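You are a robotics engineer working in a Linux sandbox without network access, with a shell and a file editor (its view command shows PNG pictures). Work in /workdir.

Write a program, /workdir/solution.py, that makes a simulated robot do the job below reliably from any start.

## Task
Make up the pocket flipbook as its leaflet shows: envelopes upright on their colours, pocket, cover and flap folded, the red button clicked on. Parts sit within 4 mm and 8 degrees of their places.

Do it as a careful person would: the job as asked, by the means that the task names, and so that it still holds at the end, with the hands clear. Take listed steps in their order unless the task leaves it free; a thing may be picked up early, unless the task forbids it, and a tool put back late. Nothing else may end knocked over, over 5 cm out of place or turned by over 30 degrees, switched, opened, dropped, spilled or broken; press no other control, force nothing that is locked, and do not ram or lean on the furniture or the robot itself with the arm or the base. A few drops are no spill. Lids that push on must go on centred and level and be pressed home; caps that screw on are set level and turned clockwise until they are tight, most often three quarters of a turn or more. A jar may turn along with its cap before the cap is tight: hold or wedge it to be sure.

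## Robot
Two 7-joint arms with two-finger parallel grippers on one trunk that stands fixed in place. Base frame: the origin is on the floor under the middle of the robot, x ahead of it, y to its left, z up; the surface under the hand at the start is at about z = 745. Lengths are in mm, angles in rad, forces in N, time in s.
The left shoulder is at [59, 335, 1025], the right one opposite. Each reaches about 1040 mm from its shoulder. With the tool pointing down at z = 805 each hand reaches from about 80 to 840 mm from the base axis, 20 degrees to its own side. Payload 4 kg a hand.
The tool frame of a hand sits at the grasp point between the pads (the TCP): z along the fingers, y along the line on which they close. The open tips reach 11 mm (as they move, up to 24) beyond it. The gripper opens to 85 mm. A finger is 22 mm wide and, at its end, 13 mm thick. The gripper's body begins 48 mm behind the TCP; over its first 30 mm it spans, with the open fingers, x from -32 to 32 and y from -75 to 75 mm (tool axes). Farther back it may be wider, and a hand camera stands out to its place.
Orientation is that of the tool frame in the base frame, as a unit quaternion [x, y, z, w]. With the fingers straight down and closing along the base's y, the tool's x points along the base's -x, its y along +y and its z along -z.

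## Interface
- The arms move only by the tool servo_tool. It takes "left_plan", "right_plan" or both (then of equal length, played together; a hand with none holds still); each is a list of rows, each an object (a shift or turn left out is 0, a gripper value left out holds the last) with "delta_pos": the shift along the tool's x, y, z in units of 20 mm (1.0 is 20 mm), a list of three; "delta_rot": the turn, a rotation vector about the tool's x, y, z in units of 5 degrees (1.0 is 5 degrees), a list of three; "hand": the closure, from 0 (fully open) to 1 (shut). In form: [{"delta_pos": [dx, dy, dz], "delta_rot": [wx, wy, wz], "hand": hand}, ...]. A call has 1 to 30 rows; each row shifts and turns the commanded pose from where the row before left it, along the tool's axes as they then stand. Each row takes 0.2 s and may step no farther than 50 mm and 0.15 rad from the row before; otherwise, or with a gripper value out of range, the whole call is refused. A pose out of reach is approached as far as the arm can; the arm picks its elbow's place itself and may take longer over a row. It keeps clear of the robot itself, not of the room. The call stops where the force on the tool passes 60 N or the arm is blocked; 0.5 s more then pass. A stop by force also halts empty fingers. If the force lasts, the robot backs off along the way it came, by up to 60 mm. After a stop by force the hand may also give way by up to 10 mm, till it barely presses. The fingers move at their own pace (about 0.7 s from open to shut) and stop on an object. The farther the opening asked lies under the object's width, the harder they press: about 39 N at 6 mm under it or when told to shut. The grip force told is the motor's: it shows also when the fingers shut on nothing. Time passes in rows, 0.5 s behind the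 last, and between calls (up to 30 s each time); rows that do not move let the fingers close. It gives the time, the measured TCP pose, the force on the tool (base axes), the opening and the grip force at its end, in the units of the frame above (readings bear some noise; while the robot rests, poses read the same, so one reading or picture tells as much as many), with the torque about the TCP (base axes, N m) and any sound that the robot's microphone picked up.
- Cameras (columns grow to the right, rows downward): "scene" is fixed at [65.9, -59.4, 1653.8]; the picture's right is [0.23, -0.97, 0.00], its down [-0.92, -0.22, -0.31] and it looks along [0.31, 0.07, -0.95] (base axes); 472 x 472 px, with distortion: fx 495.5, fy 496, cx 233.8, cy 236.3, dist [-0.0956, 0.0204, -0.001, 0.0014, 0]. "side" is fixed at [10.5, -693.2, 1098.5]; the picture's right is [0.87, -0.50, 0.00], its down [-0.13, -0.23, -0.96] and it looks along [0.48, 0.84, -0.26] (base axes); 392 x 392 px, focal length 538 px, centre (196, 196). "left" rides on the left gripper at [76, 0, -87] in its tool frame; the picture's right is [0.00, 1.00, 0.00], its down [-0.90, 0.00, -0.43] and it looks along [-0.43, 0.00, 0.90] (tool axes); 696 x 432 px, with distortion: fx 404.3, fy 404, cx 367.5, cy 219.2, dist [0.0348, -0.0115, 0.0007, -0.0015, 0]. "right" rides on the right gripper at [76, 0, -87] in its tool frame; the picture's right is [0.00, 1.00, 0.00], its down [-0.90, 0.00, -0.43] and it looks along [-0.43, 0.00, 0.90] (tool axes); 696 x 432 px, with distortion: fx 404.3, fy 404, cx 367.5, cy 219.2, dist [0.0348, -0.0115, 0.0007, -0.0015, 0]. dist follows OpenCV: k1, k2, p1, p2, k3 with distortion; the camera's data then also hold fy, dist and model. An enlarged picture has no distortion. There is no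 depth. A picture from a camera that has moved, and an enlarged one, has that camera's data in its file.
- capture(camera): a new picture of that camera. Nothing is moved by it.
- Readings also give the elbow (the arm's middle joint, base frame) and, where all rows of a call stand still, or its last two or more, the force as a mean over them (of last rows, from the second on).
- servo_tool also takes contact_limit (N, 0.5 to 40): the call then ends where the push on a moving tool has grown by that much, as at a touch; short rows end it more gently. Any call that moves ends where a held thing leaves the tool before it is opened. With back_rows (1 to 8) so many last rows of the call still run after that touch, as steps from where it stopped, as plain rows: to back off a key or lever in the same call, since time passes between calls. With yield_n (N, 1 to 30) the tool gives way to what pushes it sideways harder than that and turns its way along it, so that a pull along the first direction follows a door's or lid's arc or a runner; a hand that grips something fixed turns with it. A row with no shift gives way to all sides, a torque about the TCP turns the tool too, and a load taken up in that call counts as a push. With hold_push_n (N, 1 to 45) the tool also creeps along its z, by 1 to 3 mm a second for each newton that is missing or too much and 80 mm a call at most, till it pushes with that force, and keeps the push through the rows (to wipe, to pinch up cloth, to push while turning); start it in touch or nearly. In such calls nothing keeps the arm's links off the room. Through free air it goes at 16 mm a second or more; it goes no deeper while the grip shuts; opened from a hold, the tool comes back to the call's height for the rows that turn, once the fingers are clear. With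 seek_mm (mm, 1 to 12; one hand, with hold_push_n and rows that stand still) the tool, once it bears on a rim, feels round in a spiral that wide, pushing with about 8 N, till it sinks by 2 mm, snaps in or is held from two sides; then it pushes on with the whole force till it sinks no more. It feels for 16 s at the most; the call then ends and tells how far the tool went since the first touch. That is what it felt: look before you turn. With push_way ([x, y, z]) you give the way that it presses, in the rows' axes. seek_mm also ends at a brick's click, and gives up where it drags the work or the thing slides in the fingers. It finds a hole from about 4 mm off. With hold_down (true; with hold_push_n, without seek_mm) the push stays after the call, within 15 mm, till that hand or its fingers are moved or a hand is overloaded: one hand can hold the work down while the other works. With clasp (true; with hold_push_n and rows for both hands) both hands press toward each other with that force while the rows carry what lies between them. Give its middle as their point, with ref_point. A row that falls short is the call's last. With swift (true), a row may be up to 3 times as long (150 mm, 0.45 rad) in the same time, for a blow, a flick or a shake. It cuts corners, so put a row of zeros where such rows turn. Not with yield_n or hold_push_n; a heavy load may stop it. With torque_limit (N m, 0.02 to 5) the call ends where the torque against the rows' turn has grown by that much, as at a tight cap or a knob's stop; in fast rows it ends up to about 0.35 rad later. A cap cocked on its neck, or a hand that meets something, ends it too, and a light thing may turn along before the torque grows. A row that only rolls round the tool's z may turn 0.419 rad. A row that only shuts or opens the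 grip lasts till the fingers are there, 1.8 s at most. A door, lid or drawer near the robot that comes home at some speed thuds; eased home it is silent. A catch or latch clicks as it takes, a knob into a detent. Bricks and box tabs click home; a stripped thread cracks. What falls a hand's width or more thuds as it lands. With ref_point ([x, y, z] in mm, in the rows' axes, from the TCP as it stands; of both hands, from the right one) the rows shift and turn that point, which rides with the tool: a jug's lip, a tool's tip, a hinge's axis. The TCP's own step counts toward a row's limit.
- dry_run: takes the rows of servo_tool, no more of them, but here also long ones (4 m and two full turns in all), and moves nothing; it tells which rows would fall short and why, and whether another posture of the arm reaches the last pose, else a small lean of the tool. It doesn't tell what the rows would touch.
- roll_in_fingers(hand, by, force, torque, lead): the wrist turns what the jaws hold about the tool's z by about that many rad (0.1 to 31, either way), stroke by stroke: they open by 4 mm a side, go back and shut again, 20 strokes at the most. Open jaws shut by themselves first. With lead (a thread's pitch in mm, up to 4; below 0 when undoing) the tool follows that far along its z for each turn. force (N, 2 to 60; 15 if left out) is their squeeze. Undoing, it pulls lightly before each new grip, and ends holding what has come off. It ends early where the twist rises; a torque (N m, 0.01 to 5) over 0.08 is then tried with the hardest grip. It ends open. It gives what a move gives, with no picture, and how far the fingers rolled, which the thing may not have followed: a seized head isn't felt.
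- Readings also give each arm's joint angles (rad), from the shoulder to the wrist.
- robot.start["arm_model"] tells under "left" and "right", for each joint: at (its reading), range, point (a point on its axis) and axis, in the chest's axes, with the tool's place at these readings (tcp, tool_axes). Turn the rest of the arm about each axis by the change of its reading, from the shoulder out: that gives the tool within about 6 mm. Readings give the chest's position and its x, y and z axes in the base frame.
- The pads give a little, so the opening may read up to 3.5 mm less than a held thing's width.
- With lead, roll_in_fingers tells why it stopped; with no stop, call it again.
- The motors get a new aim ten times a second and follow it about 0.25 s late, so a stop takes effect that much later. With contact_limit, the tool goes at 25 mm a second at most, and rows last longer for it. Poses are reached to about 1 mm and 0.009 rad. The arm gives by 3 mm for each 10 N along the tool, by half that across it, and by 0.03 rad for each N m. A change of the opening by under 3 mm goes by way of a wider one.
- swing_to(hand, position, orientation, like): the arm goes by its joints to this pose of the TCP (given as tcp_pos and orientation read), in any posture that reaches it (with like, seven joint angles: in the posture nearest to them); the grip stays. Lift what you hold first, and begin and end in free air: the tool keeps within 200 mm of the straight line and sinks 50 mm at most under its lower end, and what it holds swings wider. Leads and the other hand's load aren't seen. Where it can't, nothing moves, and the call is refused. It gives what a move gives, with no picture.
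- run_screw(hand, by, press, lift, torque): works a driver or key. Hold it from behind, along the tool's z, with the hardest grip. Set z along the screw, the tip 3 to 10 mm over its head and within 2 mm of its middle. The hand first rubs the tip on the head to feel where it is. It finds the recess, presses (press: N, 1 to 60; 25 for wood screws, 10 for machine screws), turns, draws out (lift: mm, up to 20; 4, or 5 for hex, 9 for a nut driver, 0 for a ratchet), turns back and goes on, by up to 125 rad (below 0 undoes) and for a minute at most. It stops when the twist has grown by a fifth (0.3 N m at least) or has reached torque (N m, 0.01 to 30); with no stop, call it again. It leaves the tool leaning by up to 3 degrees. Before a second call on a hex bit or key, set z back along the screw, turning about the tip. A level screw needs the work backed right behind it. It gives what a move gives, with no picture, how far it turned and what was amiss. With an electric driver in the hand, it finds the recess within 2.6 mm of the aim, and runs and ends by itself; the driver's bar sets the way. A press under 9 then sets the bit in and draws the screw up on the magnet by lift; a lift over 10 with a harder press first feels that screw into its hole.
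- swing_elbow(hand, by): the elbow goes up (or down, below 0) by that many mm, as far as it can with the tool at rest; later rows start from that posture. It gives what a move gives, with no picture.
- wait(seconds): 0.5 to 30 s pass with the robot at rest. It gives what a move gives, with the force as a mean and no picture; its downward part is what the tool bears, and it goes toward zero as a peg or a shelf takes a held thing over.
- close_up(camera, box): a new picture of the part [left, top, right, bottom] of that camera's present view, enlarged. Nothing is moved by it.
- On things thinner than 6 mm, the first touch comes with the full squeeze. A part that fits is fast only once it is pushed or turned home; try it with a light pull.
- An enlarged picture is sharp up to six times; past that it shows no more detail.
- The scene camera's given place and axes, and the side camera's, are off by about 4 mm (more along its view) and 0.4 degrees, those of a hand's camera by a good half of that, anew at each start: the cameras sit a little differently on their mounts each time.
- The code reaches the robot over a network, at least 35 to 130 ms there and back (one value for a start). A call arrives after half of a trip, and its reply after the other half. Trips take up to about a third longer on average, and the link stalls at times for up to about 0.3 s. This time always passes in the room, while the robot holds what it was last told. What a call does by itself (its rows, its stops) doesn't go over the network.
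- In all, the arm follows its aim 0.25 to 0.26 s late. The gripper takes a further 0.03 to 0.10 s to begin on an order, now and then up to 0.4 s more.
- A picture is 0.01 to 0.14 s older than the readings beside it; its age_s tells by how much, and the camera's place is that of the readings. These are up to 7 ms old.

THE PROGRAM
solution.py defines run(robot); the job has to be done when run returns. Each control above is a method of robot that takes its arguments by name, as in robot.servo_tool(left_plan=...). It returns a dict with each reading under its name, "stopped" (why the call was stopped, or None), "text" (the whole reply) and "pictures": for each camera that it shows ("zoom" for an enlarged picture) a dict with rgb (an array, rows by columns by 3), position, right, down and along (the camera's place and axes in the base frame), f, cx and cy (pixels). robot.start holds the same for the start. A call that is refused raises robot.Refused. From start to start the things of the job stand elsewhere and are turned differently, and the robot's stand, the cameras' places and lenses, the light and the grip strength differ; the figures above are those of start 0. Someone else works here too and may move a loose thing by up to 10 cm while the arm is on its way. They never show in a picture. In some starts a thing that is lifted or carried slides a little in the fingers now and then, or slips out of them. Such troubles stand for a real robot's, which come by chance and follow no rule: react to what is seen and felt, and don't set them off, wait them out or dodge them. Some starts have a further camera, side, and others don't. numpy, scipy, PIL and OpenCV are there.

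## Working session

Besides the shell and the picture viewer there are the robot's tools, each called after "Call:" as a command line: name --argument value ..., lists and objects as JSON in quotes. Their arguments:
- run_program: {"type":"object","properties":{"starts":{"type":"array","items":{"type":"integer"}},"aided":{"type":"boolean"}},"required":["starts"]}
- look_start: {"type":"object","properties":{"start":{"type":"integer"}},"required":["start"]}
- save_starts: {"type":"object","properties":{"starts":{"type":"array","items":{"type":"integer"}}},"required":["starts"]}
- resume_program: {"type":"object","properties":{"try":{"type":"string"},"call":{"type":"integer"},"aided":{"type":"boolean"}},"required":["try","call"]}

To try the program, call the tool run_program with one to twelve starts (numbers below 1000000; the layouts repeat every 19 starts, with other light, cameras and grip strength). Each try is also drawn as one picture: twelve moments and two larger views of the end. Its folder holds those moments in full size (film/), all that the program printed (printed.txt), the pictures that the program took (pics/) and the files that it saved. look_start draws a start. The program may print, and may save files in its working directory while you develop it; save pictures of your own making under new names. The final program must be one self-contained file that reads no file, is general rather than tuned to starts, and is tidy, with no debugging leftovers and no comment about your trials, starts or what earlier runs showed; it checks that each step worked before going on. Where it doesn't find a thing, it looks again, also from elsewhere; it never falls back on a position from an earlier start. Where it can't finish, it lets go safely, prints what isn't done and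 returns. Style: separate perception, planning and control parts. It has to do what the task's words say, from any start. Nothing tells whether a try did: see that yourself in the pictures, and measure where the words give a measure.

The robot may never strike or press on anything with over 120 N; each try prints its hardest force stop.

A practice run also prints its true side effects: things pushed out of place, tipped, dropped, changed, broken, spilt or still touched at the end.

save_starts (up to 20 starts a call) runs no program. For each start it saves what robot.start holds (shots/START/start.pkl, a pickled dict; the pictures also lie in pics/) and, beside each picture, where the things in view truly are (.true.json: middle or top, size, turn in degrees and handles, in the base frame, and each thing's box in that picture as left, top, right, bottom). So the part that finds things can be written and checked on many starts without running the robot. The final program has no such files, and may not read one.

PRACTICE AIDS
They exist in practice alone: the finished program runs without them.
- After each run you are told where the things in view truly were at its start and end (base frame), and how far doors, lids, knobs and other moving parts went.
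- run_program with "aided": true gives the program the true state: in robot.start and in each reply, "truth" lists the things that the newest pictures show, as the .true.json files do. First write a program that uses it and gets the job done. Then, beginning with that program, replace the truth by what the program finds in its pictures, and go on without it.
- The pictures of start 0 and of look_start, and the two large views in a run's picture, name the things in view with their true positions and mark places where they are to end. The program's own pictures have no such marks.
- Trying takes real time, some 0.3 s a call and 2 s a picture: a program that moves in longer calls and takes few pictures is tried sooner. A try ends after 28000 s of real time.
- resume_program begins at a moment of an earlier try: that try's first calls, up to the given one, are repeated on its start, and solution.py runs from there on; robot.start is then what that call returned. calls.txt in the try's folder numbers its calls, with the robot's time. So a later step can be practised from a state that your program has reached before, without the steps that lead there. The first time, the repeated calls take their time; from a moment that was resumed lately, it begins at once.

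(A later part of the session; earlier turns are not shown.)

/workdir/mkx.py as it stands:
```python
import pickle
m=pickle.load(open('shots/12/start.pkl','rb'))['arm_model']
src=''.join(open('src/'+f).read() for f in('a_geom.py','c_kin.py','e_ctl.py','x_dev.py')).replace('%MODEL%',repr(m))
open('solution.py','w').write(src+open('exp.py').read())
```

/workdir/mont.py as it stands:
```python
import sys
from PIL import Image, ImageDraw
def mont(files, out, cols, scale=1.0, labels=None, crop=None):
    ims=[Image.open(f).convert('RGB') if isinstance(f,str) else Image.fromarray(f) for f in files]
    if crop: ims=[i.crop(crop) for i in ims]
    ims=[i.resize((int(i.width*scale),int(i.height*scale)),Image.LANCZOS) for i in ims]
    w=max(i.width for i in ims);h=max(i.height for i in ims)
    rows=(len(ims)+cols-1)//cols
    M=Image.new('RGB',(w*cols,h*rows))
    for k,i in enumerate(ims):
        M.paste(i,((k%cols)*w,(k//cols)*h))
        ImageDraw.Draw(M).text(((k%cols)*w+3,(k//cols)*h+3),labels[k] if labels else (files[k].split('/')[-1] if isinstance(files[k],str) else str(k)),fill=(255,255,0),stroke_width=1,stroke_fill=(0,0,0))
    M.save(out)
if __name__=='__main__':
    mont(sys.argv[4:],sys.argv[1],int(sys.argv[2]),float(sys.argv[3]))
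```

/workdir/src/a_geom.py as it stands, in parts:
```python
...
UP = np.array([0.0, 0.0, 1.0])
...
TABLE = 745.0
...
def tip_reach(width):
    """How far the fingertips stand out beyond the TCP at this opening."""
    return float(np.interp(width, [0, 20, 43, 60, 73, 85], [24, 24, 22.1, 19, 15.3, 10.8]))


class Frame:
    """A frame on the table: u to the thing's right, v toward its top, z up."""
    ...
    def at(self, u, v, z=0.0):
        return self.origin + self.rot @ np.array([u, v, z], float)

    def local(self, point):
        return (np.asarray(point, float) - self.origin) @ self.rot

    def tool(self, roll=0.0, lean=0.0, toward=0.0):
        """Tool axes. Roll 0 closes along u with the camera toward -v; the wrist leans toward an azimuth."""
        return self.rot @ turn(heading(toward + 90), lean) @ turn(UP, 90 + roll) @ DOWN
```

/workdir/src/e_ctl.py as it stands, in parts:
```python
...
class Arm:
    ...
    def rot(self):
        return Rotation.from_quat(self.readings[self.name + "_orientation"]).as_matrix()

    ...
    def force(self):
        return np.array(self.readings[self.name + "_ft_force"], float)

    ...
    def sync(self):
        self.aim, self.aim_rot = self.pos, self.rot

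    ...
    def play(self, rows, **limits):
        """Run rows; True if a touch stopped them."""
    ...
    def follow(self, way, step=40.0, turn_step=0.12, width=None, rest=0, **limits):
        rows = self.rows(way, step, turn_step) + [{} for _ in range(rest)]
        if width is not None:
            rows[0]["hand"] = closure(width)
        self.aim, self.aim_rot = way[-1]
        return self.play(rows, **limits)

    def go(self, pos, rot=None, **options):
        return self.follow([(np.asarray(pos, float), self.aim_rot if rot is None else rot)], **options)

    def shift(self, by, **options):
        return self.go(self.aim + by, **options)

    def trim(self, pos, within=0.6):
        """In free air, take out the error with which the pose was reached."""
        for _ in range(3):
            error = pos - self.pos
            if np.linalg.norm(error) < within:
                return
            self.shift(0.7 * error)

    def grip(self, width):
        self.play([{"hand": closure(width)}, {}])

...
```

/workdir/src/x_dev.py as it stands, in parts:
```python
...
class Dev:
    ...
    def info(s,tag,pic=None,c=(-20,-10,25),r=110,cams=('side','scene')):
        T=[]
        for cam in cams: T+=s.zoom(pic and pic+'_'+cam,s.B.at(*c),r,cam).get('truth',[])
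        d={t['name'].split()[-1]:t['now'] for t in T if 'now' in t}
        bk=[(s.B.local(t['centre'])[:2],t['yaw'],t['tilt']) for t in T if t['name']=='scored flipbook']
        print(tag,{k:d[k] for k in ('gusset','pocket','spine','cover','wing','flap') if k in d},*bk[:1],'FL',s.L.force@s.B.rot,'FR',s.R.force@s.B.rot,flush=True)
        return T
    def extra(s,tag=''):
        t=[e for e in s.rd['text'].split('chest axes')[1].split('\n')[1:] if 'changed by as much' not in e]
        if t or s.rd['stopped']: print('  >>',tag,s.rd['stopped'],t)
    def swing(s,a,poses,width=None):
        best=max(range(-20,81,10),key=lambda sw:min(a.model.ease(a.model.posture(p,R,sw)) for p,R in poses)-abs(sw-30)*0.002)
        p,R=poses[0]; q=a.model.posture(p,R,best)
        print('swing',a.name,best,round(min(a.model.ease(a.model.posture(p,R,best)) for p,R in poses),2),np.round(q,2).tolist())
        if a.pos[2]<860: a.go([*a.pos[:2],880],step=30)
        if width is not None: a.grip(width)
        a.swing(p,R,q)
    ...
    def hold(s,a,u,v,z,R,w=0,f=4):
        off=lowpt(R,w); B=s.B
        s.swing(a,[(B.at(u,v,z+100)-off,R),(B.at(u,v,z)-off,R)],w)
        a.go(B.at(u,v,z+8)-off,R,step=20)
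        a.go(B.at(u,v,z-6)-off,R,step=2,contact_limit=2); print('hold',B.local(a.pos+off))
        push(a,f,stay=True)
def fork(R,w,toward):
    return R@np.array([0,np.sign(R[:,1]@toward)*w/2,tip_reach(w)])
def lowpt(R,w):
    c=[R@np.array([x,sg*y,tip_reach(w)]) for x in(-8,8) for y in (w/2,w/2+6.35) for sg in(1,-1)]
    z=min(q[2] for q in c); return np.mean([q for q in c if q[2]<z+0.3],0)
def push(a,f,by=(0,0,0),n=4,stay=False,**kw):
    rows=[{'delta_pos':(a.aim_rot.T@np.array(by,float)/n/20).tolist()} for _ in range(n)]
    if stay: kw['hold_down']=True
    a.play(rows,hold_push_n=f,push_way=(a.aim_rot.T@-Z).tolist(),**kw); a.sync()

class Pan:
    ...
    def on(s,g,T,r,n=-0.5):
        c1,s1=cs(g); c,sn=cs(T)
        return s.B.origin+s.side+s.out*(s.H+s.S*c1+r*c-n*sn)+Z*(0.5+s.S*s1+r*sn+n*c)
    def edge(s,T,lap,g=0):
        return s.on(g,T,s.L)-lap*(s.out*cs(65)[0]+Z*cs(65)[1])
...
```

Call:
resume_program --try "025_start12" --call 136 --aided true

```text
start 12: the program ran to its end; ended at 285 s after 49 calls; force stops 0; side effects: folio pocket is still touched; folio cream is still touched; folio blue is still touched; picture: runs/026_start12/film.png
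truly, at the start (base frame, mm): scored flipbook middle [481.0, -29.0, 755.0], turned -109.0 degrees; hook-backed envelope middle [483.0, 156.0, 759.0], turned -87.0 degrees; hook-backed envelope middle [431.0, -257.0, 759.0], turned -75.0 degrees; hook-backed envelope middle [514.0, -235.0, 759.0], turned -75.0 degrees; hook-backed envelope middle [397.0, 151.0, 759.0], turned -87.0 degrees; closure button middle [338.0, 53.0, 751.0], turned -123.0 degrees; snowy roof middle [472.0, 248.0, 775.0], turned -90.0 degrees; window wall middle [569.0, 280.0, 780.0], turned -90.0 degrees; tall fir half middle [631.0, 260.0, 797.0], turned -90.0 degrees; envelope rest middle [440.0, 153.0, 751.0], turned 3.0 degrees; gable wall middle [631.0, 344.0, 806.0], turned -90.0 degrees; scored flipbook cover middle [511.0, 60.0, 751.0], turned to 6.9 degrees (shut 90.0, open 0.0); short fir half middle [569.0, 364.0, 785.0], turned -90.0 degrees; battery tea light middle [370.0, 255.0, 763.0], turned -90.0 degrees; scored flipbook spine middle [496.0, 16.0, 746.0], turned to -0.0 degrees (shut 90.0, open 0.0); scored flipbook gusset middle [422.0, -9.0, 746.0], turned to -0.0 degrees (shut 90.0, open 0.0)
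truly, at the end (base frame, mm): scored flipbook middle [487.0, -27.0, 755.0], turned -110.0 degrees; hook-backed envelope middle [549.0, 50.0, 751.0], turned -111.0 degrees; hook-backed envelope middle [491.0, 71.0, 751.0], turned -110.0 degrees; hook-backed envelope middle [520.0, -36.0, 748.0], turned -110.0 degrees; hook-backed envelope middle [460.0, -14.0, 748.0], turned -111.0 degrees; closure button middle [338.0, 53.0, 751.0], turned -123.0 degrees; scored flipbook spine middle [504.0, 18.0, 746.0], turned to 0.6 degrees (shut 90.0, open 0.0); scored flipbook pocket middle [431.0, -18.0, 761.0], turned to 85.8 degrees (shut 90.0, open 0.0); scored flipbook gusset middle [429.0, -5.0, 747.0], turned to 35.3 degrees (shut 90.0, open 0.0); scored flipbook cover middle [520.0, 61.0, 749.0], turned to 4.0 degrees (shut 90.0, open 0.0); scored flipbook wing middle [470.0, -72.0, 746.0], turned to 1.0 degrees (shut 90.0, open 0.0); scored flipbook closure flap middle [463.0, -93.0, 753.0], turned to 22.0 degrees (shut 90.0, open 0.0); envelope rest middle [440.0, 153.0, 751.0], turned 3.0 degrees; pocket flipbook leaflet middle [722.0, -27.0, 878.0], turned -99.0 degrees; envelope rest middle [472.0, -246.0, 751.0], turned 15.0 degrees; snowy roof middle [472.0, 248.0, 775.0], turned -90.0 degrees
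truly, parts that move: scored flipbook cover turns from 90 (shut) to 0 (open) degrees: 6.9 at the start, 3.7 to 6.9 on the way, 4 at the end; scored flipbook spine turns from 90 (shut) to 0 (open) degrees: -0 at the start, -0.1 to 2.3 on the way, 0.6 at the end; scored flipbook gusset turns from 90 (shut) to 0 (open) degrees: -0 at the start, -0 to 63.6 on the way, 35.3 at the end; scored flipbook wing turns from 90 (shut) to 0 (open) degrees: 0.5 at the start, 0.5 to 1 on the way, 1 at the end; scored flipbook closure flap turns from 90 (shut) to 0 (open) degrees: 22 at the start, 22 to 22 on the way, 22 at the end; scored flipbook pocket turns from 90 (shut) to 0 (open) degrees: 20 at the start, 20 to 146.8 on the way, 85.8 at the end
swing left 60 0.79 [-0.19, 1.08, -1.26, 1.47, 0.7, 1.05, -2.25]
hold [-24.4   7.7   5.2]
free {'gusset': 34.9, 'pocket': 85.1, 'spine': 0.5, 'cover': 4.0, 'wing': 1.0, 'flap': 22.0} (array([ 0.7, -1.9]), -110.0, 0) FL [-1.8 -2.7 12.4] FR [-0.1 -0.7  0.6]
touch {'gusset': 56.2, 'pocket': 122.3, 'spine': 0.5, 'cover': 4.0, 'wing': 1.0, 'flap': 22.0} (array([ 0.7, -1.9]), -110.0, 0) FL [-2.3 -3.3 12.5] FR [-0.1  0.3  0.3]
press {'gusset': 56.7, 'pocket': 123.0, 'spine': 0.5, 'cover': 4.0, 'wing': 1.0, 'flap': 22.0} (array([ 0.7, -1.9]), -110.0, 0) FL [-1.3 -2.6 11.6] FR [ 3.1 -0.4 14.8]
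waited {'gusset': 56.2, 'pocket': 123.4, 'spine': 0.6, 'cover': 4.0, 'wing': 1.0, 'flap': 22.0} (array([ 0.7, -1.9]), -110.0, 0) FL [-1.3 -2.6 11.6] FR [ 3.1 -0.4 14.8]
free {'gusset': 35.6, 'pocket': 85.7, 'spine': 0.6, 'cover': 4.0, 'wing': 1.0, 'flap': 22.0} (array([ 0.7, -1.9]), -110.0, 0) FL [-1.9 -2.  12. ] FR [-0.1 -0.   0.3]
touch {'gusset': 59.8, 'pocket': 119.8, 'spine': 0.6, 'cover': 4.0, 'wing': 1.0, 'flap': 22.0} (array([ 0.7, -1.9]), -110.0, 0) FL [-1.4 -2.2 11.4] FR [-0.2 -1.8  3.5]
press {'gusset': 57.3, 'pocket': 122.6, 'spine': 0.6, 'cover': 4.0, 'wing': 1.0, 'flap': 22.0} (array([ 0.7, -1.9]), -110.0, 0) FL [-0.9 -2.4 12.2] FR [ 7.  -3.2 33.7]
free {'gusset': 40.3, 'pocket': 118.5, 'spine': 0.6, 'cover': 4.0, 'wing': 1.0, 'flap': 22.0} (array([ 0.7, -1.9]), -110.0, 0) FL [-2.7 -2.9 12.2] FR [-0.1 -0.1  0.1]
touch {'gusset': 60.2, 'pocket': 119.6, 'spine': 0.6, 'cover': 4.0, 'wing': 1.0, 'flap': 22.0} (array([ 0.7, -1.9]), -110.0, 0) FL [-0.6 -1.8 12.4] FR [ 2.6 -0.4  5.6]
press {'gusset': 57.9, 'pocket': 121.8, 'spine': 0.6, 'cover': 4.0, 'wing': 1.0, 'flap': 22.0} (array([ 0.7, -1.9]), -110.0, 0) FL [-1.6 -1.8 12.1] FR [ 2.6 -1.4 14.5]
free {'gusset': 35.3, 'pocket': 85.8, 'spine': 0.6, 'cover': 4.0, 'wing': 1.0, 'flap': 22.0} (array([ 0.7, -1.9]), -110.0, 0) FL [-2.3 -1.8 13.1] FR [-0.2 -0.5 -0.8]
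```

```bash
cd /workdir
python3 - <<'EOF'
import re
s=open('/workdir/src/x_dev.py').read()
s=s.replace("**kw); a.sync()\n","**kw); a.sync(); a.aim=a.aim-0.27*f*Z\n")
open('/workdir/src/x_dev.py','w').write(s)
EOF
cat > exp.py <<'EOF'
def pocket(d,B):
    L,R=d.L,d.R
    Q=B.tool(-90,25,180); d.hold(L,-22,8,4,Q,44,13)
    P=Pan(B,-90,60,4.7,36,(29,0,0))
    w=46; Q=B.tool(90,25,-90); off=fork(Q,w,P.out)
    d.swing(R,[(B.at(29,-106,100)-off,Q),(B.at(29,-106,4)-off,Q),(B.at(29,-40,4)-off,Q)],w)
    R.go(B.at(29,-106,12)-off,Q,step=20)
    R.go(B.at(29,-106,4.5)-off,step=4); R.trim(R.aim); R.follow([(P.edge(22,9)-off,Q)],step=3)
    R.follow([(P.edge(t,9,g)-off,Q) for t,g in((30,4),(40,8),(50,11),(60,12),(68,12))]+[(P.on(12,t,r)-off,Q) for t,r in((74,20),(80,13))],step=4,rest=1)
    R.follow([(P.on(*s)-off,Q) for s in [(30,98,13.5),(50,118,14),(70,138,14.5),(95,160,15)]],step=2,rest=1); d.info('swept')
    R.follow([(B.at(29,v,z)-off,Q) for v,z in((-55,20),(-75,45),(-75,80))],step=8)
    Q=B.tool(0,32,0); off=lowpt(Q,0)
    R.shift(30*Z+30*B.u)
    d.swing(R,[(B.at(45,-95,110)-off,Q),(B.at(32,-45,5)-off,Q)],0)
    R.go(B.at(30,-92,24)-off,Q,step=20)
    R.follow([(P.on(90,t,22)+B.u-9*B.v-off,Q) for t in (90,105,120,135,150,165)],step=5)
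    R.shift(-12*Z,step=2,contact_limit=3)
    push(R,22); d.info('press')
    R.shift(11*Z,step=3); R.go(B.at(45,-45,9)-off,step=3); R.trim(R.aim)
    R.shift(-14*Z,step=2,contact_limit=3); push(R,16,stay=True); print(B.local(R.pos+off)); d.info('hop','hop')
    L.shift(8*Z,step=2); L.shift(60*Z-30*B.u,step=15)
    d.info('Lfree')
def cover(d,B):
    L,R=d.L,d.R
    P=Pan(B,180,43,8.7,83,(0,28,0)); V=(-20,0,40)
    w=34; Q=B.tool(0,25,180); off=fork(Q,w,P.out)
    d.swing(L,[(B.at(-142,28,110)-off,Q),(B.at(-142,28,4)-off,Q),(B.at(10,28,10)-off,Q)],w)
    L.go(B.at(-140,28,10)-off,Q,step=20)
    L.go(B.at(-140,28,0)-off,step=2,contact_limit=1.5); print('table',B.local(L.pos+off),L.force)
    L.shift(0.8*Z)
    L.shift(12*B.u,step=1,contact_limit=1.5); print('edge',B.local(L.pos+off),L.force@B.rot)
    dl=L.pos+off-P.edge(4,1.3); dl[2]=0; print(dl@B.rot)
    for seg in ([(8,2,1),(14,2.6,4),(22,3.2,7)],[(30,3.6,9),(38,4,10),(46,4.5,11)],[(54,6,12),(61,9,12),(68,14,12)]):
        L.follow([(P.edge(*s)+dl-off,Q) for s in seg],step=6,rest=1); d.info(str(seg[-1]),None,V)
    def pinch(g,T):
        Q=B.tool(0,90-T,180); return P.on(g,T,62,1.6)-Q[:,2]*24,Q
    L.follow([pinch(12,82)],step=4); L.grip(0); print(L.width,L.squeeze); d.info('pinched',None,V)
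    for seg in ([(30,93),(55,102)],[(85,109),(118,115)]):
        L.follow([pinch(*s) for s in seg],step=3,rest=2); d.info(f'stand {seg[-1]}',None,V)
    L.grip(w); d.info('open',None,V)
def run(robot):
    B=Frame(482,-29.5,-108.7); d=Dev(robot,B)
    pocket(d,B); cover(d,B)
EOF
python3 mkx.py
```

```text
(no output)
```

Call:
resume_program --try "014_start12" --call 74 --aided true

```text
start 12: the program ran to its end; ended at 216 s after 71 calls; force stops 0; side effects: folio pocket is still touched; folio cover is still touched; folio wing is still touched; folio flap is still touched; picture: runs/027_start12/film.png
truly, at the start (base frame, mm): scored flipbook middle [481.0, -29.0, 755.0], turned -109.0 degrees; hook-backed envelope middle [483.0, 156.0, 759.0], turned -87.0 degrees; hook-backed envelope middle [431.0, -257.0, 759.0], turned -75.0 degrees; hook-backed envelope middle [514.0, -235.0, 759.0], turned -75.0 degrees; hook-backed envelope middle [397.0, 151.0, 759.0], turned -87.0 degrees; closure button middle [338.0, 53.0, 751.0], turned -123.0 degrees; snowy roof middle [472.0, 248.0, 775.0], turned -90.0 degrees; window wall middle [569.0, 280.0, 780.0], turned -90.0 degrees; tall fir half middle [631.0, 260.0, 797.0], turned -90.0 degrees; envelope rest middle [440.0, 153.0, 751.0], turned 3.0 degrees; gable wall middle [631.0, 344.0, 806.0], turned -90.0 degrees; scored flipbook cover middle [511.0, 60.0, 751.0], turned to 6.9 degrees (shut 90.0, open 0.0); short fir half middle [569.0, 364.0, 785.0], turned -90.0 degrees; battery tea light middle [370.0, 255.0, 763.0], turned -90.0 degrees; scored flipbook spine middle [496.0, 16.0, 746.0], turned to -0.0 degrees (shut 90.0, open 0.0); scored flipbook gusset middle [422.0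, -9.0, 746.0], turned to -0.0 degrees (shut 90.0, open 0.0)
truly, at the end (base frame, mm): scored flipbook middle [482.0, -29.0, 755.0], turned -109.0 degrees; hook-backed envelope middle [522.0, -9.0, 792.0], turned 72.0 degrees; hook-backed envelope middle [463.0, 11.0, 791.0], turned 71.0 degrees; hook-backed envelope middle [515.0, -38.0, 748.0], turned -109.0 degrees; hook-backed envelope middle [455.0, -17.0, 748.0], turned -109.0 degrees; closure button middle [338.0, 53.0, 751.0], turned -123.0 degrees; scored flipbook pocket middle [432.0, -24.0, 750.0], turned to 139.1 degrees (shut 90.0, open 0.0); scored flipbook wing middle [467.0, -75.0, 746.0], turned to 0.0 degrees (shut 90.0, open 0.0); scored flipbook closure flap middle [459.0, -96.0, 751.0], turned to 17.3 degrees (shut 90.0, open 0.0); scored flipbook cover middle [493.0, 3.0, 793.0], turned to 47.9 degrees (shut 90.0, open 0.0); scored flipbook gusset middle [423.0, -9.0, 747.0], turned to 34.6 degrees (shut 90.0, open 0.0); scored flipbook spine middle [497.0, 14.0, 750.0], turned to 61.3 degrees (shut 90.0, open 0.0); envelope rest middle [472.0, -246.0, 751.0], turned 15.0 degrees; pocket flipbook leaflet middle [722.0, -27.0, 878.0], turned -99.0 degrees; envelope rest middle [440.0, 153.0, 751.0], turned 3.0 degrees; snowy roof middle [472.0, 248.0, 775.0], turned -90.0 degrees
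truly, parts that move: scored flipbook cover turns from 90 (shut) to 0 (open) degrees: 6.9 at the start, 3.7 to 70.8 on the way, 47.9 at the end; scored flipbook spine turns from 90 (shut) to 0 (open) degrees: -0 at the start, -0.1 to 85.8 on the way, 61.3 at the end; scored flipbook gusset turns from 90 (shut) to 0 (open) degrees: -0 at the start, -0 to 44.8 on the way, 34.6 at the end; scored flipbook wing turns from 90 (shut) to 0 (open) degrees: 0.5 at the start, 0 to 0.7 on the way, 0 at the end; scored flipbook closure flap turns from 90 (shut) to 0 (open) degrees: 22 at the start, 17.1 to 22 on the way, 17.3 at the end; scored flipbook pocket turns from 90 (shut) to 0 (open) degrees: 20 at the start, 20 to 152.5 on the way, 139.1 at the end
swing left 60 0.72 [-0.18, 1.08, -1.27, 1.51, 0.72, 1.03, -2.3]
hold [-20.9   7.3   5.3]
swing right 40 0.69 [0.34, 0.75, -1.1, 1.96, 1.2, 1.26, 2.36]
swept {'gusset': 9.9, 'pocket': 146.3, 'spine': 0.5, 'cover': 3.8, 'wing': 0.5, 'flap': 22.0} (array([-0.5, -0.2]), -109.0, 0) FL [-0.9 -1.8 13.2] FR [-0.2 -0.9  0.5]
swing right 70 0.67 [-0.48, 1.07, -1.64, 2.31, 1.52, 0.83, 0.84]
press {'gusset': 43.8, 'pocket': 135.2, 'spine': 0.5, 'cover': 3.8, 'wing': 0.5, 'flap': 22.0} (array([-0.5, -0.2]), -109.0, 0) FL [-1.3  0.1 11. ] FR [ 5.4  0.7 22.5]
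[ 45.2 -44.7   0.8]
hop {'gusset': 32.4, 'pocket': 140.5, 'spine': 0.5, 'cover': 3.8, 'wing': 0.3, 'flap': 17.1} (array([-0.5, -0.2]), -109.0, 0) FL [-0.5 -0.4 13.3] FR [ 2.6 -1.2 17.3]
Lfree {'gusset': 32.9, 'pocket': 140.4, 'spine': 0.1, 'cover': 3.8, 'wing': 0.1, 'flap': 17.4} (array([-0.5, -0.2]), -109.0, 0) FL [ 0.5 -0.8 -1. ] FR [ 4.5 -0.5 16.6]
swing left 80 0.58 [-0.39, 1.27, -1.57, 1.41, 0.93, 1.33, 2.47]
table [-139.    27.9    4. ] [-0.4  0.  -0.4]
edge [-133.7   28.1    6. ] [-0.8 -0.1  0.5]
[0.3 0.1 0. ]
(22, 3.2, 7) {'gusset': 33.9, 'pocket': 139.6, 'spine': 4.0, 'cover': 15.5, 'wing': 0.0, 'flap': 17.4} (array([-0.5, -0.2]), -109.0, 0) FL [-2.7  0.1  0.3] FR [ 3.4 -1.3 15.9]
(46, 4.5, 11) {'gusset': 34.0, 'pocket': 139.5, 'spine': -0.0, 'cover': 45.3, 'wing': 0.1, 'flap': 17.3} (array([-0.5, -0.2]), -109.0, 0) FL [-3.4  0.   3.4] FR [ 4.6 -0.5 14.2]
(68, 14, 12) {'gusset': 34.1, 'pocket': 139.5, 'spine': 8.2, 'cover': 60.0, 'wing': 0.0, 'flap': 17.4} (array([-0.5, -0.2]), -109.0, 0) FL [-0.1 -0.3 -0.3] FR [ 3.3 -1.4 15.5]
4.0 22.1
pinched {'gusset': 34.1, 'pocket': 139.4, 'spine': 11.0, 'cover': 70.8, 'wing': 0.0, 'flap': 17.3} (array([-0.5, -0.2]), -109.0, 0) FL [-0.4 -1.  -0.1] FR [ 4.1 -1.9 16. ]
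stand (55, 102) {'gusset': 34.5, 'pocket': 139.2, 'spine': 42.9, 'cover': 60.3, 'wing': 0.7, 'flap': 17.5} (array([-0.5, -0.2]), -109.0, 1) FL [-1.6  0.8 -0.9] FR [ 4.6 -0.5 14.7]
stand (118, 115) {'gusset': 34.6, 'pocket': 139.1, 'spine': 85.8, 'cover': 31.8, 'wing': 0.0, 'flap': 17.3} (array([-0.5, -0.2]), -109.0, 0) FL [-1.2 -0.5  0.6] FR [ 2.9 -0.2 16. ]
open {'gusset': 34.6, 'pocket': 139.1, 'spine': 61.3, 'cover': 47.9, 'wing': 0.0, 'flap': 17.3} (array([-0.5, -0.2]), -109.0, 0) FL [-0.2  0.  -1. ] FR [ 2.3 -2.2 15.2]
```

```bash
cd /workdir && tail -1 runs/027_start12/calls.txt && cp exp.py exp_a.py && cat > exp.py <<'EOF'
def run(robot):
    B=Frame(481.8,-29.0,-108.8); d=Dev(robot,B); L,R=d.L,d.R
    P=Pan(B,180,43,8.7,83,(0,24,0)); V=(-10,0,30)
    QR=B.tool(0,32,0); oR=lowpt(QR,0); R.aim=R.aim-4.3*Z
    Q=B.tool(0,25,180); off=Q@np.array([0,np.sign(Q[:,1]@B.u)*6.35,24])
    L.shift(34*(-L.rot[:,2]),step=10)
    L.follow([(B.at(-75,24,110)-off,Q)],step=15,width=0)
    L.follow([(P.on(60,95,45,-8)-off,Q)],step=15); d.info('behind','behind',V)
    L.follow([(P.on(g,t,45)-off,Q) for g,t in((62,105),(66,115),(72,125),(78,135),(84,145))],step=6,rest=1); d.info('145',None,V)
    L.follow([(P.on(g,t,45)-off,Q) for g,t in((88,152),(92,158),(94,163))],step=4,rest=1); d.info('163','a163',V)
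    R.shift(5*Z,step=2); R.follow([(B.at(u,v,z)-oR,QR) for u,v,z in ((50,-45,6),(60,-45,16),(70,-20,18))],step=4); d.info('off','off',V)
    R.go(B.at(70,-20,-3)-oR,step=3,contact_limit=4); push(R,14,stay=True); d.info('flap held',None,V)
    off=lowpt(Q,0)
    L.follow([(P.on(95,t,45)-Q@np.array([0,np.sign(Q[:,1]@B.u)*6.35,24]),Q) for t in (167,171,175,180,183)],step=2,contact_limit=3); print('touch',B.local(L.pos+off)); d.info('touch','touch',V)
    for k in range(6):
        push(L,10,(2 if k else 0)*B.u,n=3); print(B.local(L.pos+off)); d.extra(); d.info(f'drag{k}',f'drag{k}',V)
        if B.local(L.pos+off)[2]<11: break
    L.shift(30*Z,step=3); d.info('released','released',V)
EOF
python3 mkx.py
```

```text
145 215.5 s close_up
```

Call:
resume_program --try "027_start12" --call 145 --aided true

```text
start 12: the program ran to its end; ended at 243 s after 30 calls; force stops 0; side effects: folio flap is still touched; picture: runs/028_start12/film.png
truly, at the start (base frame, mm): scored flipbook middle [481.0, -29.0, 755.0], turned -109.0 degrees; hook-backed envelope middle [483.0, 156.0, 759.0], turned -87.0 degrees; hook-backed envelope middle [431.0, -257.0, 759.0], turned -75.0 degrees; hook-backed envelope middle [514.0, -235.0, 759.0], turned -75.0 degrees; hook-backed envelope middle [397.0, 151.0, 759.0], turned -87.0 degrees; closure button middle [338.0, 53.0, 751.0], turned -123.0 degrees; snowy roof middle [472.0, 248.0, 775.0], turned -90.0 degrees; window wall middle [569.0, 280.0, 780.0], turned -90.0 degrees; tall fir half middle [631.0, 260.0, 797.0], turned -90.0 degrees; envelope rest middle [440.0, 153.0, 751.0], turned 3.0 degrees; gable wall middle [631.0, 344.0, 806.0], turned -90.0 degrees; scored flipbook cover middle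 [511.0, 60.0, 751.0], turned to 6.9 degrees (shut 90.0, open 0.0); short fir half middle [569.0, 364.0, 785.0], turned -90.0 degrees; battery tea light middle [370.0, 255.0, 763.0], turned -90.0 degrees; scored flipbook spine middle [496.0, 16.0, 746.0], turned to -0.0 degrees (shut 90.0, open 0.0); scored flipbook gusset middle [422.0, -9.0, 746.0], turned to -0.0 degrees (shut 90.0, open 0.0)
truly, at the end (base frame, mm): scored flipbook middle [481.0, -30.0, 755.0], turned -110.0 degrees; hook-backed envelope middle [542.0, 48.0, 751.0], turned -110.0 degrees; hook-backed envelope middle [483.0, 68.0, 751.0], turned -110.0 degrees; hook-backed envelope middle [514.0, -39.0, 748.0], turned -110.0 degrees; hook-backed envelope middle [455.0, -17.0, 748.0], turned -110.0 degrees; closure button middle [338.0, 53.0, 751.0], turned -123.0 degrees; scored flipbook closure flap middle [458.0, -97.0, 746.0], turned to 1.1 degrees (shut 90.0, open 0.0); scored flipbook wing middle [465.0, -75.0, 746.0], turned to -1.2 degrees (shut 90.0, open 0.0); scored flipbook spine middle [497.0, 15.0, 746.0], turned to -0.3 degrees (shut 90.0, open 0.0); scored flipbook pocket middle [421.0, -20.0, 762.0], turned to 83.1 degrees (shut 90.0, open 0.0); scored flipbook gusset middle [423.0, -9.0, 747.0], turned to 21.3 degrees (shut 90.0, open 0.0); scored flipbook cover middle [513.0, 58.0, 749.0], turned to 5.2 degrees (shut 90.0, open 0.0); envelope rest middle [472.0, -246.0, 751.0], turned 15.0 degrees; envelope rest middle [440.0, 153.0, 751.0], turned 3.0 degrees; pocket flipbook leaflet middle [722.0, -27.0, 878.0], turned -99.0 degrees; snowy roof middle [472.0, 248.0, 775.0], turned -90.0 degrees
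truly, parts that move: scored flipbook cover turns from 90 (shut) to 0 (open) degrees: 6.9 at the start, 3.7 to 6.9 on the way, 5.2 at the end; scored flipbook spine turns from 90 (shut) to 0 (open) degrees: -0 at the start, -1 to 0.5 on the way, -0.3 at the end; scored flipbook gusset turns from 90 (shut) to 0 (open) degrees: -0 at the start, -0 to 45.1 on the way, 21.3 at the end; scored flipbook wing turns from 90 (shut) to 0 (open) degrees: 0.5 at the start, -5.4 to 0.5 on the way, -1.2 at the end; scored flipbook closure flap turns from 90 (shut) to 0 (open) degrees: 22 at the start, -0.4 to 22 on the way, 1.1 at the end; scored flipbook pocket turns from 90 (shut) to 0 (open) degrees: 20 at the start, 20 to 150.2 on the way, 83.1 at the end
behind {'gusset': 34.1, 'pocket': 139.6, 'spine': -0.1, 'cover': 6.2, 'wing': 0.1, 'flap': 17.1} (array([-0.1,  0.2]), -109.0, 0) FL [-1.1  0.2  0.5] FR [ 4.8 -1.4 16.4]
145 {'gusset': 34.1, 'pocket': 139.5, 'spine': -0.1, 'cover': 6.2, 'wing': 0.1, 'flap': 17.1} (array([-0.1,  0.2]), -109.0, 0) FL [-0.3 -0.5 -0.8] FR [ 3.  -1.8 16.7]
163 {'gusset': 34.1, 'pocket': 139.5, 'spine': -0.1, 'cover': 6.2, 'wing': 0.1, 'flap': 17.1} (array([-0.1,  0.2]), -109.0, 0) FL [0.9 0.3 0.6] FR [ 3.3 -1.1 16.2]
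off {'gusset': 21.3, 'pocket': 83.2, 'spine': -0.6, 'cover': 5.3, 'wing': -0.6, 'flap': 19.2} (array([ 1.2, -0.4]), -110.0, 0) FL [ 0.2 -0.3  0.5] FR [-0.1  0.6 -0.6]
flap held {'gusset': 21.3, 'pocket': 83.1, 'spine': -1.0, 'cover': 5.2, 'wing': -5.3, 'flap': 4.9} (array([ 1.2, -0.4]), -110.0, 0) FL [ 0.2  0.3 -0.4] FR [ 3.9 -0.3 14.2]
touch [-9.3 24.6  4.3]
touch {'gusset': 21.3, 'pocket': 83.1, 'spine': 0.2, 'cover': 5.2, 'wing': -0.2, 'flap': 0.2} (array([ 1.2, -0.4]), -110.0, 0) FL [0.1 0.3 1. ] FR [ 3.8  0.2 13.9]
[-9.2 24.8  3.6]
drag0 {'gusset': 21.3, 'pocket': 83.1, 'spine': 0.5, 'cover': 5.2, 'wing': 0.4, 'flap': -0.4} (array([ 1.2, -0.4]), -110.0, 0) FL [-0.3 -2.   9.5] FR [ 3.8 -0.5 13.7]
released {'gusset': 21.3, 'pocket': 83.1, 'spine': -0.3, 'cover': 5.2, 'wing': -1.2, 'flap': 1.1} (array([ 1.2, -0.4]), -110.0, 0) FL [-0.3  0.1 -0.3] FR [ 3.   0.3 13.7]
```

```bash
cd /workdir && grep -n swing runs/027_start12/calls.txt | tail -2; sed -n 108,122p runs/027_start12/calls.txt; cat > exp.py <<'EOF'
def run(robot):
    B=Frame(481.8,-29.0,-108.8); d=Dev(robot,B); L,R=d.L,d.R
    P=Pan(B,180,43,8.7,83,(0,28,0)); V=(-100,0,20)
    for k,(lam,w,mode) in enumerate([(12,56,'f'),(12,56,'p'),(18,44,'f'),(18,44,'p'),(25,34,'f'),(12,56,'f')]):
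        Q=B.tool(0,lam,180); off=fork(Q,w,P.out)
        if k==0: d.swing(L,[(B.at(-142,28,110)-off,Q),(B.at(-142,28,4)-off,Q),(B.at(10,28,10)-off,Q)],w)
        L.go(B.at(-141,28,10)-off,Q,step=20,width=w)
        L.go(B.at(-141,28,-3)-off,step=2,contact_limit=1.5); print('--',lam,w,mode,'table',B.local(L.pos+off),L.force)
        L.shift(14*B.u,step=1,contact_limit=2); print('edge',B.local(L.pos+off),L.force@B.rot); d.extra()
        if k in(0,2): d.info('c',f'c{k}',(-134,28,5),25)
        if mode=='f':
            rows=L.rows([(L.aim+12*Z+1.5*B.u,Q)],2,1); L.play(rows,hold_push_n=3,push_way=(Q.T@B.u).tolist()); L.sync()
        else: L.follow([(L.aim+1*B.u,Q),(L.aim+12*Z+2.7*B.u,Q)],step=2)
        print('lifted',B.local(L.pos+off)); d.info('l',f'l{k}' if k in(0,2) else None,(-134,28,15),25)
        L.shift(-12*B.u,step=4)
EOF
python3 mkx.py
```

```text
97:97 155.6 s swing_to
119:119 191.9 s swing_to
108 168.9 s servo_tool
109 170.5 s servo_tool
110 171.9 s servo_tool
111 171.9 s close_up
112 172.2 s close_up
113 173.7 s servo_tool
114 175.3 s servo_tool
115 175.4 s close_up
116 175.4 s close_up
117 176.5 s servo_tool
118 177.7 s servo_tool
119 191.9 s swing_to
120 193.7 s servo_tool
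121 195.3 s servo_tool
122 196.1 s servo_tool
```

Call:
resume_program --try "027_start12" --call 116 --aided true

```text
start 12: the program ran to its end; ended at 246 s after 51 calls; force stops 0; side effects: folio pocket is still touched; folio wing is still touched; folio flap is still touched; picture: runs/029_start12/film.png
truly, at the start (base frame, mm): scored flipbook middle [481.0, -29.0, 755.0], turned -109.0 degrees; hook-backed envelope middle [483.0, 156.0, 759.0], turned -87.0 degrees; hook-backed envelope middle [431.0, -257.0, 759.0], turned -75.0 degrees; hook-backed envelope middle [514.0, -235.0, 759.0], turned -75.0 degrees; hook-backed envelope middle [397.0, 151.0, 759.0], turned -87.0 degrees; closure button middle [338.0, 53.0, 751.0], turned -123.0 degrees; snowy roof middle [472.0, 248.0, 775.0], turned -90.0 degrees; window wall middle [569.0, 280.0, 780.0], turned -90.0 degrees; tall fir half middle [631.0, 260.0, 797.0], turned -90.0 degrees; envelope rest middle [440.0, 153.0, 751.0], turned 3.0 degrees; gable wall middle [631.0, 344.0, 806.0], turned -90.0 degrees; scored flipbook cover middle [511.0, 60.0, 751.0], turned to 6.9 degrees (shut 90.0, open 0.0); short fir half middle [569.0, 364.0, 785.0], turned -90.0 degrees; battery tea light middle [370.0, 255.0, 763.0], turned -90.0 degrees; scored flipbook spine middle [496.0, 16.0, 746.0], turned to -0.0 degrees (shut 90.0, open 0.0); scored flipbook gusset middle [422.0, -9.0, 746.0], turned to -0.0 degrees (shut 90.0, open 0.0)
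truly, at the end (base frame, mm): scored flipbook middle [483.0, -30.0, 755.0], turned -110.0 degrees; hook-backed envelope middle [543.0, 47.0, 751.0], turned -110.0 degrees; hook-backed envelope middle [485.0, 67.0, 751.0], turned -110.0 degrees; hook-backed envelope middle [515.0, -39.0, 748.0], turned -110.0 degrees; hook-backed envelope middle [456.0, -18.0, 748.0], turned -110.0 degrees; closure button middle [338.0, 53.0, 751.0], turned -123.0 degrees; scored flipbook pocket middle [433.0, -24.0, 750.0], turned to 139.9 degrees (shut 90.0, open 0.0); scored flipbook cover middle [514.0, 58.0, 749.0], turned to 5.1 degrees (shut 90.0, open 0.0); scored flipbook wing middle [466.0, -76.0, 746.0], turned to 0.1 degrees (shut 90.0, open 0.0); scored flipbook closure flap middle [459.0, -97.0, 751.0], turned to 16.9 degrees (shut 90.0, open 0.0); scored flipbook gusset middle [424.0, -9.0, 747.0], turned to 33.6 degrees (shut 90.0, open 0.0); scored flipbook spine middle [499.0, 15.0, 746.0], turned to -0.2 degrees (shut 90.0, open 0.0); envelope rest middle [440.0, 153.0, 751.0], turned 3.0 degrees; envelope rest middle [472.0, -246.0, 751.0], turned 15.0 degrees; snowy roof middle [472.0, 248.0, 775.0], turned -90.0 degrees; pocket flipbook leaflet middle [722.0, -27.0, 878.0], turned -99.0 degrees
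truly, parts that move: scored flipbook cover turns from 90 (shut) to 0 (open) degrees: 6.9 at the start, 3.7 to 12.4 on the way, 5.1 at the end; scored flipbook spine turns from 90 (shut) to 0 (open) degrees: -0 at the start, -0.3 to 2.8 on the way, -0.2 at the end; scored flipbook gusset turns from 90 (shut) to 0 (open) degrees: -0 at the start, -0 to 45.1 on the way, 33.6 at the end; scored flipbook wing turns from 90 (shut) to 0 (open) degrees: 0.5 at the start, 0 to 0.5 on the way, 0.1 at the end; scored flipbook closure flap turns from 90 (shut) to 0 (open) degrees: 22 at the start, 16.9 to 22 on the way, 16.9 at the end; scored flipbook pocket turns from 90 (shut) to 0 (open) degrees: 20 at the start, 20 to 150.2 on the way, 139.9 at the end
FR [ 3.3 -1.2 16. ]
-- 12 56 p table [-139.4   26.9    2. ] [-0.3  0.   0. ]
edge [-134.5   27.5    2.1] [ 0.2 -0.7  0.5]
  >>  stopped in row 7 (left hand): the force on the tool changed by as much as was asked; the commanded pose now lies on the row's line, as far along as the tool got []
lifted [-132.1   27.5   13.2]
l {'gusset': 33.7, 'pocket': 139.9, 'spine': 1.4, 'cover': 9.7, 'wing': 0.0, 'flap': 17.1} (array([0.9, 0.5]), -109.0, 0) FL [-1.1  0.2 -0.1] FR [ 5.  -0.4 15.5]
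-- 18 44 f table [-140.9   28.3    2.5] [ 0.3 -0.7 -0.7]
edge [-132.2   28.4    3.1] [-0.7 -0.1  0.3]
  >>  stopped in row 13 (left hand): the force on the tool changed by as much as was asked; the commanded pose now lies on the row's line, as far along as the tool got []
c {'gusset': 33.7, 'pocket': 139.9, 'spine': -0.2, 'cover': 5.4, 'wing': 0.1, 'flap': 17.1} (array([0.9, 0.5]), -109.0, 0) FL [-0.7 -0.1  0.3] FR [ 3.5 -0.7 16.6]
lifted [-129.5   28.5   16.3]
l {'gusset': 33.6, 'pocket': 139.9, 'spine': 2.1, 'cover': 12.4, 'wing': 0.0, 'flap': 17.0} (array([0.9, 0.5]), -109.0, 0) FL [-2.9  0.6  0.4] FR [ 3.4 -0.  15.8]
-- 18 44 p table [-139.9   26.1    2.7] [-0.6  0.3  0.5]
edge [-131.8   28.3    3.2] [-0.2  0.6  0.9]
  >>  stopped in row 11 (left hand): the force on the tool changed by as much as was asked; the commanded pose now lies on the row's line, as far along as the tool got []
lifted [-129.5   27.1   16. ]
l {'gusset': 33.5, 'pocket': 140.0, 'spine': 2.8, 'cover': 11.3, 'wing': 0.0, 'flap': 17.0} (array([0.6, 1.5]), -110.0, 0) FL [-2.   1.   0.4] FR [ 4.6 -0.2 16.1]
-- 25 34 f table [-140.    27.5    4.1] [0.5 0.4 0.1]
edge [-138.4   28.2    3.9] [0.2 0.4 1.8]
  >>  stopped in row 5 (left hand): the force on the tool changed by as much as was asked; the commanded pose now lies on the row's line, as far along as the tool got []
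lifted [-128.1   28.2   15.4]
l {'gusset': 33.5, 'pocket': 140.0, 'spine': -0.3, 'cover': 4.9, 'wing': 0.1, 'flap': 16.9} (array([0.6, 1.5]), -110.0, 0) FL [0.3 0.9 0.2] FR [ 3.   0.4 16.1]
-- 12 56 f table [-141.3   27.6    1.9] [ 0.  -0.2  0.6]
edge [-135.    27.4    1.9] [-0.8 -0.7  0.6]
  >>  stopped in row 7 (left hand): the force on the tool changed by as much as was asked; the commanded pose now lies on the row's line, as far along as the tool got []
lifted [-130.8   28.3   14. ]
l {'gusset': 33.6, 'pocket': 139.9, 'spine': 0.9, 'cover': 10.8, 'wing': 0.0, 'flap': 16.9} (array([0.6, 1.5]), -110.0, 0) FL [-2.1  0.5  1.1] FR [ 2.9 -0.8 16.6]
```

```bash
cd /workdir && head -12 runs/029_start12/printed.txt | cut -c1-260; python3 mont.py view/a.png 4 0.8 runs/029_start12/{c0,l0,c2,l2}_side.png
```

```text
swing left 70 0.67 [-0.23, 1.14, -1.44, 1.4, 0.98, 1.37, 2.36]
-- 12 56 f table [-140.6   27.1    1.8] [ 0.  -0.9  0.6]
edge [-136.8   28.5    1.6] [-1.3  0.4  2. ]
  >>  stopped in row 6 (left hand): the force on the tool changed by as much as was asked; the commanded pose now lies on the row's line, as far along as the tool got []
c {'gusset': 33.7, 'pocket': 139.8, 'spine': -0.0, 'cover': 3.9, 'wing': 0.1, 'flap': 17.2} (array([-0.1,  0.2]), -109.0, 0) FL [-1.3  0.4  2. ] FR [ 2.8  0.5 15.4]
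lifted [-132.    28.3   13.1]
l {'gusset': 33.7, 'pocket': 139.9, 'spine': 0.3, 'cover': 9.4, 'wing': 0.0, 'flap': 17.2} (array([0.9, 0.5]), -109.0, 0) FL [-3.5  0.5  0.9] FR [ 3.3 -1.2 16. ]
-- 12 56 p table [-139.4   26.9    2. ] [-0.3  0.   0. ]
edge [-134.5   27.5    2.1] [ 0.2 -0.7  0.5]
  >>  stopped in row 7 (left hand): the force on the tool changed by as much as was asked; the commanded pose now lies on the row's line, as far along as the tool got []
lifted [-132.1   27.5   13.2]
l {'gusset': 33.7, 'pocket': 139.9, 'spine': 1.4, 'cover': 9.7, 'wing': 0.0, 'flap': 17.1} (array([0.9, 0.5]), -109.0, 0) FL [-1.1  0.2 -0.1] FR [ 5.  -0.4 15.5]
```

View /workdir/view/a.png

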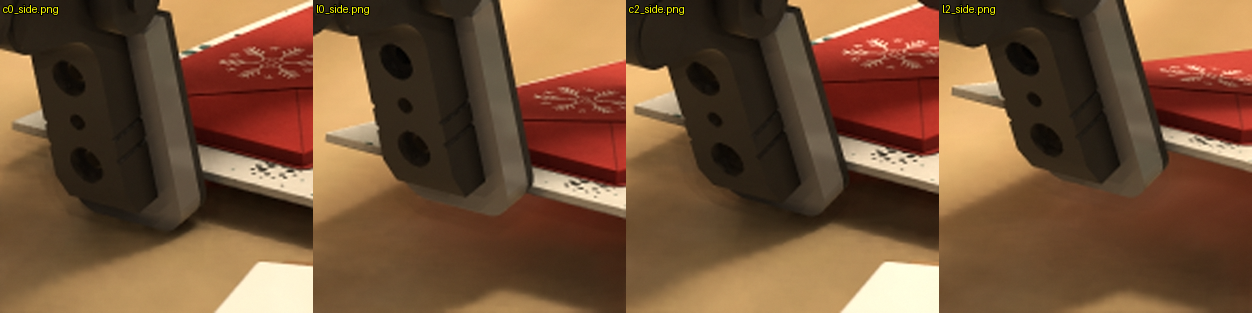

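```bash
cd /workdir
python3 - <<'EOF'
s=open('/workdir/src/e_ctl.py').read()
s=s.replace('''    def grip(self, width):''','''    def touch(self, by, limit, step=2.0):
        """Move in a line until something is felt; True if it was."""
        start, line = self.aim, by / np.linalg.norm(by)
        rot = self.aim_rot
        felt = self.shift(by, step=step, contact_limit=limit)
        if felt:
            self.aim, self.aim_rot = start + line * ((self.pos - start) @ line), rot
        return felt

    def press(self, force, way=-UP, along=(), step=3.0, lead=3, stay=False):
        """Push with a force while moving through the shifts `along`; with `stay` the push lasts after the call."""
        rot, start = self.aim_rot, self.aim
        rows = [{} for _ in range(lead)] + self.rows([(start + by, rot) for by in along], step, 1.0)
        end = start + along[-1] if len(along) else start
        self.play(rows, hold_push_n=force, push_way=(rot.T @ way).tolist(), **({"hold_down": True} if stay else {}))
        give = 0.15 + 0.15 * (rot[:, 2] @ way) ** 2
        self.aim, self.aim_rot = end + way * ((self.pos - end) @ way - give * (self.force @ way)), rot

    def grip(self, width):''')
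open('/workdir/src/e_ctl.py','w').write(s)
EOF
cat > expl.py <<'EOF'
def hold_book(d,B):
    L=d.L; w=54; Q=B.tool(); r=tip_reach(w)
    d.swing(L,[(B.at(-48,31,100+r),Q),(B.at(-48,31,r),Q)],w)
    L.go(B.at(-48,31,14+r),step=20); L.touch(-16*Z,2); L.press(13,stay=True); print('hold',B.local(L.pos)-[0,0,r])
def pocket(d,B):
    L,R=d.L,d.R
    hold_book(d,B)
    P=Pan(B,-90,60,4.7,36,(27,0,0))
    Q=B.tool(0,32,0); off=lowpt(Q,0); lead=off+11*B.v
    d.swing(R,[(B.at(27,-106,100)-lead,Q),(B.at(27,-106,3)-lead,Q),(B.at(45,-34,3)-lead,Q)],0)
    R.go(B.at(27,-106,12)-lead,Q,step=20); R.go(B.at(27,-106,4)-lead,step=4)
    print(R.touch(14*B.v,2,1),B.local(R.pos+lead))
    R.press(2.5,B.v,[P.on(0,t,36)-P.on(0,20,36) for t in (30,40,50)],step=3,lead=2); print(B.local(R.pos+lead),B.local(R.aim+lead)); d.info('lift','plift')
    R.follow([(P.on(10,t,r)+3*B.u*(t>100)-lead,Q) for t,r in((90,22),(105,23),(120,24),(135,26),(150,28),(162,29))],step=5); d.info('swept')
    R.touch(-14*Z,3); R.press(22); d.info('press')
    R.shift(11*Z,step=3); R.go(B.at(45,-45,9)-off,step=3); R.trim(R.aim)
    R.touch(-14*Z,3); R.press(16,stay=True); print(B.local(R.pos+off)); d.info('hop','hop')
    L.shift(8*Z,step=2); L.shift(60*Z-30*B.u,step=15)
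def scoop(d,a,P,T0,lam=12,w=56,V=(-20,0,40),Tend=42):
    B=d.B; Q=B.tool(0,lam,P.az); off=fork(Q,w,P.out)
    e=P.on(0,T0,P.L); s=e+7*P.out; s[2]=TABLE
    d.swing(a,[(s+110*Z-off,Q),(s-off,Q),(B.at(0,0,10)+P.side-off,Q)],w)
    a.go(s+10*Z-off,Q,step=20); a.touch(-14*Z,1.5); print('table',B.local(a.pos+off))
    a.shift(1.0*Z)
    t=a.touch(-14*P.out,2,1); print(t,'edge',B.local(a.pos+off),a.force@B.rot)
    a.press(3,-P.out,[P.on(0,t,P.L)-e for t in np.linspace(T0,Tend,6)[1:]],step=P.L/16,lead=2); print(B.local(a.pos+off),B.local(a.aim+off),(P.on(0,Tend,P.L)-B.origin)@B.rot); d.info('lift','lift',V)
def pinchpose(P,g,T,r,n):
    Q=P.B.tool(0,90-T,P.az); return P.on(g,T,r,n)-Q[:,2]*24,Q
def cover(d,B):
    L,R=d.L,d.R
    P=Pan(B,180,43,8.7,83,(0,28,0)); V=(-20,0,40)
    scoop(d,L,P,3.7)
    L.follow([pinchpose(P,10,78,62,1.6)],step=5); d.info('ready',None,V); L.grip(0); print(L.width,L.squeeze); d.info('pinched',None,V)
    for seg in ([(30,90),(55,100)],[(85,108),(125,115)]):
        L.follow([pinchpose(P,*s,62,1.6) for s in seg],step=3,rest=2); d.info(f'stand {seg[-1]}',None,V)
    L.grip(40); d.info('open',None,V)
def cover2(d,B):
    L,R=d.L,d.R
    P=Pan(B,180,43,8.7,83,(0,24,0)); V=(-10,0,30)
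    QR=B.tool(0,32,0); oR=lowpt(QR,0)
    Q=B.tool(0,25,180); off=Q@np.array([0,np.sign(Q[:,1]@B.u)*6.35,24])
    L.shift(34*(-L.rot[:,2]),step=10)
    L.follow([(B.at(-75,24,110)-off,Q)],step=15,width=0)
    L.follow([(P.on(60,95,45,-8)-off,Q)],step=15); d.info('behind','behind',V)
    L.follow([(P.on(g,t,45)-off,Q) for g,t in((62,105),(66,115),(72,125),(78,135),(84,145))],step=6,rest=1); d.info('145',None,V)
    L.follow([(P.on(g,t,45)-off,Q) for g,t in((88,152),(92,158),(94,163))],step=4,rest=1); d.info('163','a163',V)
    R.shift(5*Z,step=2); R.follow([(B.at(u,v,z)-oR,QR) for u,v,z in ((50,-45,6),(60,-45,16),(70,-20,18))],step=4); d.info('off','off',V)
    R.touch(-22*Z,4,3); R.press(14,stay=True); d.info('flap held',None,V)
    lo=lowpt(Q,0)
    L.follow([(P.on(95,t,45)-off,Q) for t in (167,171,175,180,187)],step=2,contact_limit=3); print('touch',B.local(L.pos+lo)); d.info('touch','touch',V)
    for k in range(6):
        L.press(10,along=[(2 if k else 0)*B.u],step=0.7,lead=1); print(B.local(L.pos+lo)); d.extra(); d.info(f'drag{k}',f'drag{k}',V)
        if B.local(L.pos+lo)[2]<11: break
EOF
cat > exp.py <<'EOF'
def run(robot):
    B=Frame(482,-29.5,-108.7); d=Dev(robot,B)
    pocket(d,B); cover(d,B); cover2(d,B)
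    d.L.shift(30*Z,step=3); d.info('released','released',(-10,0,30))
EOF
sed -i "s/src+open('exp.py').read()/src+open('expl.py').read()+open('exp.py').read()/" mkx.py; python3 mkx.py
```

```text
(no output)
```

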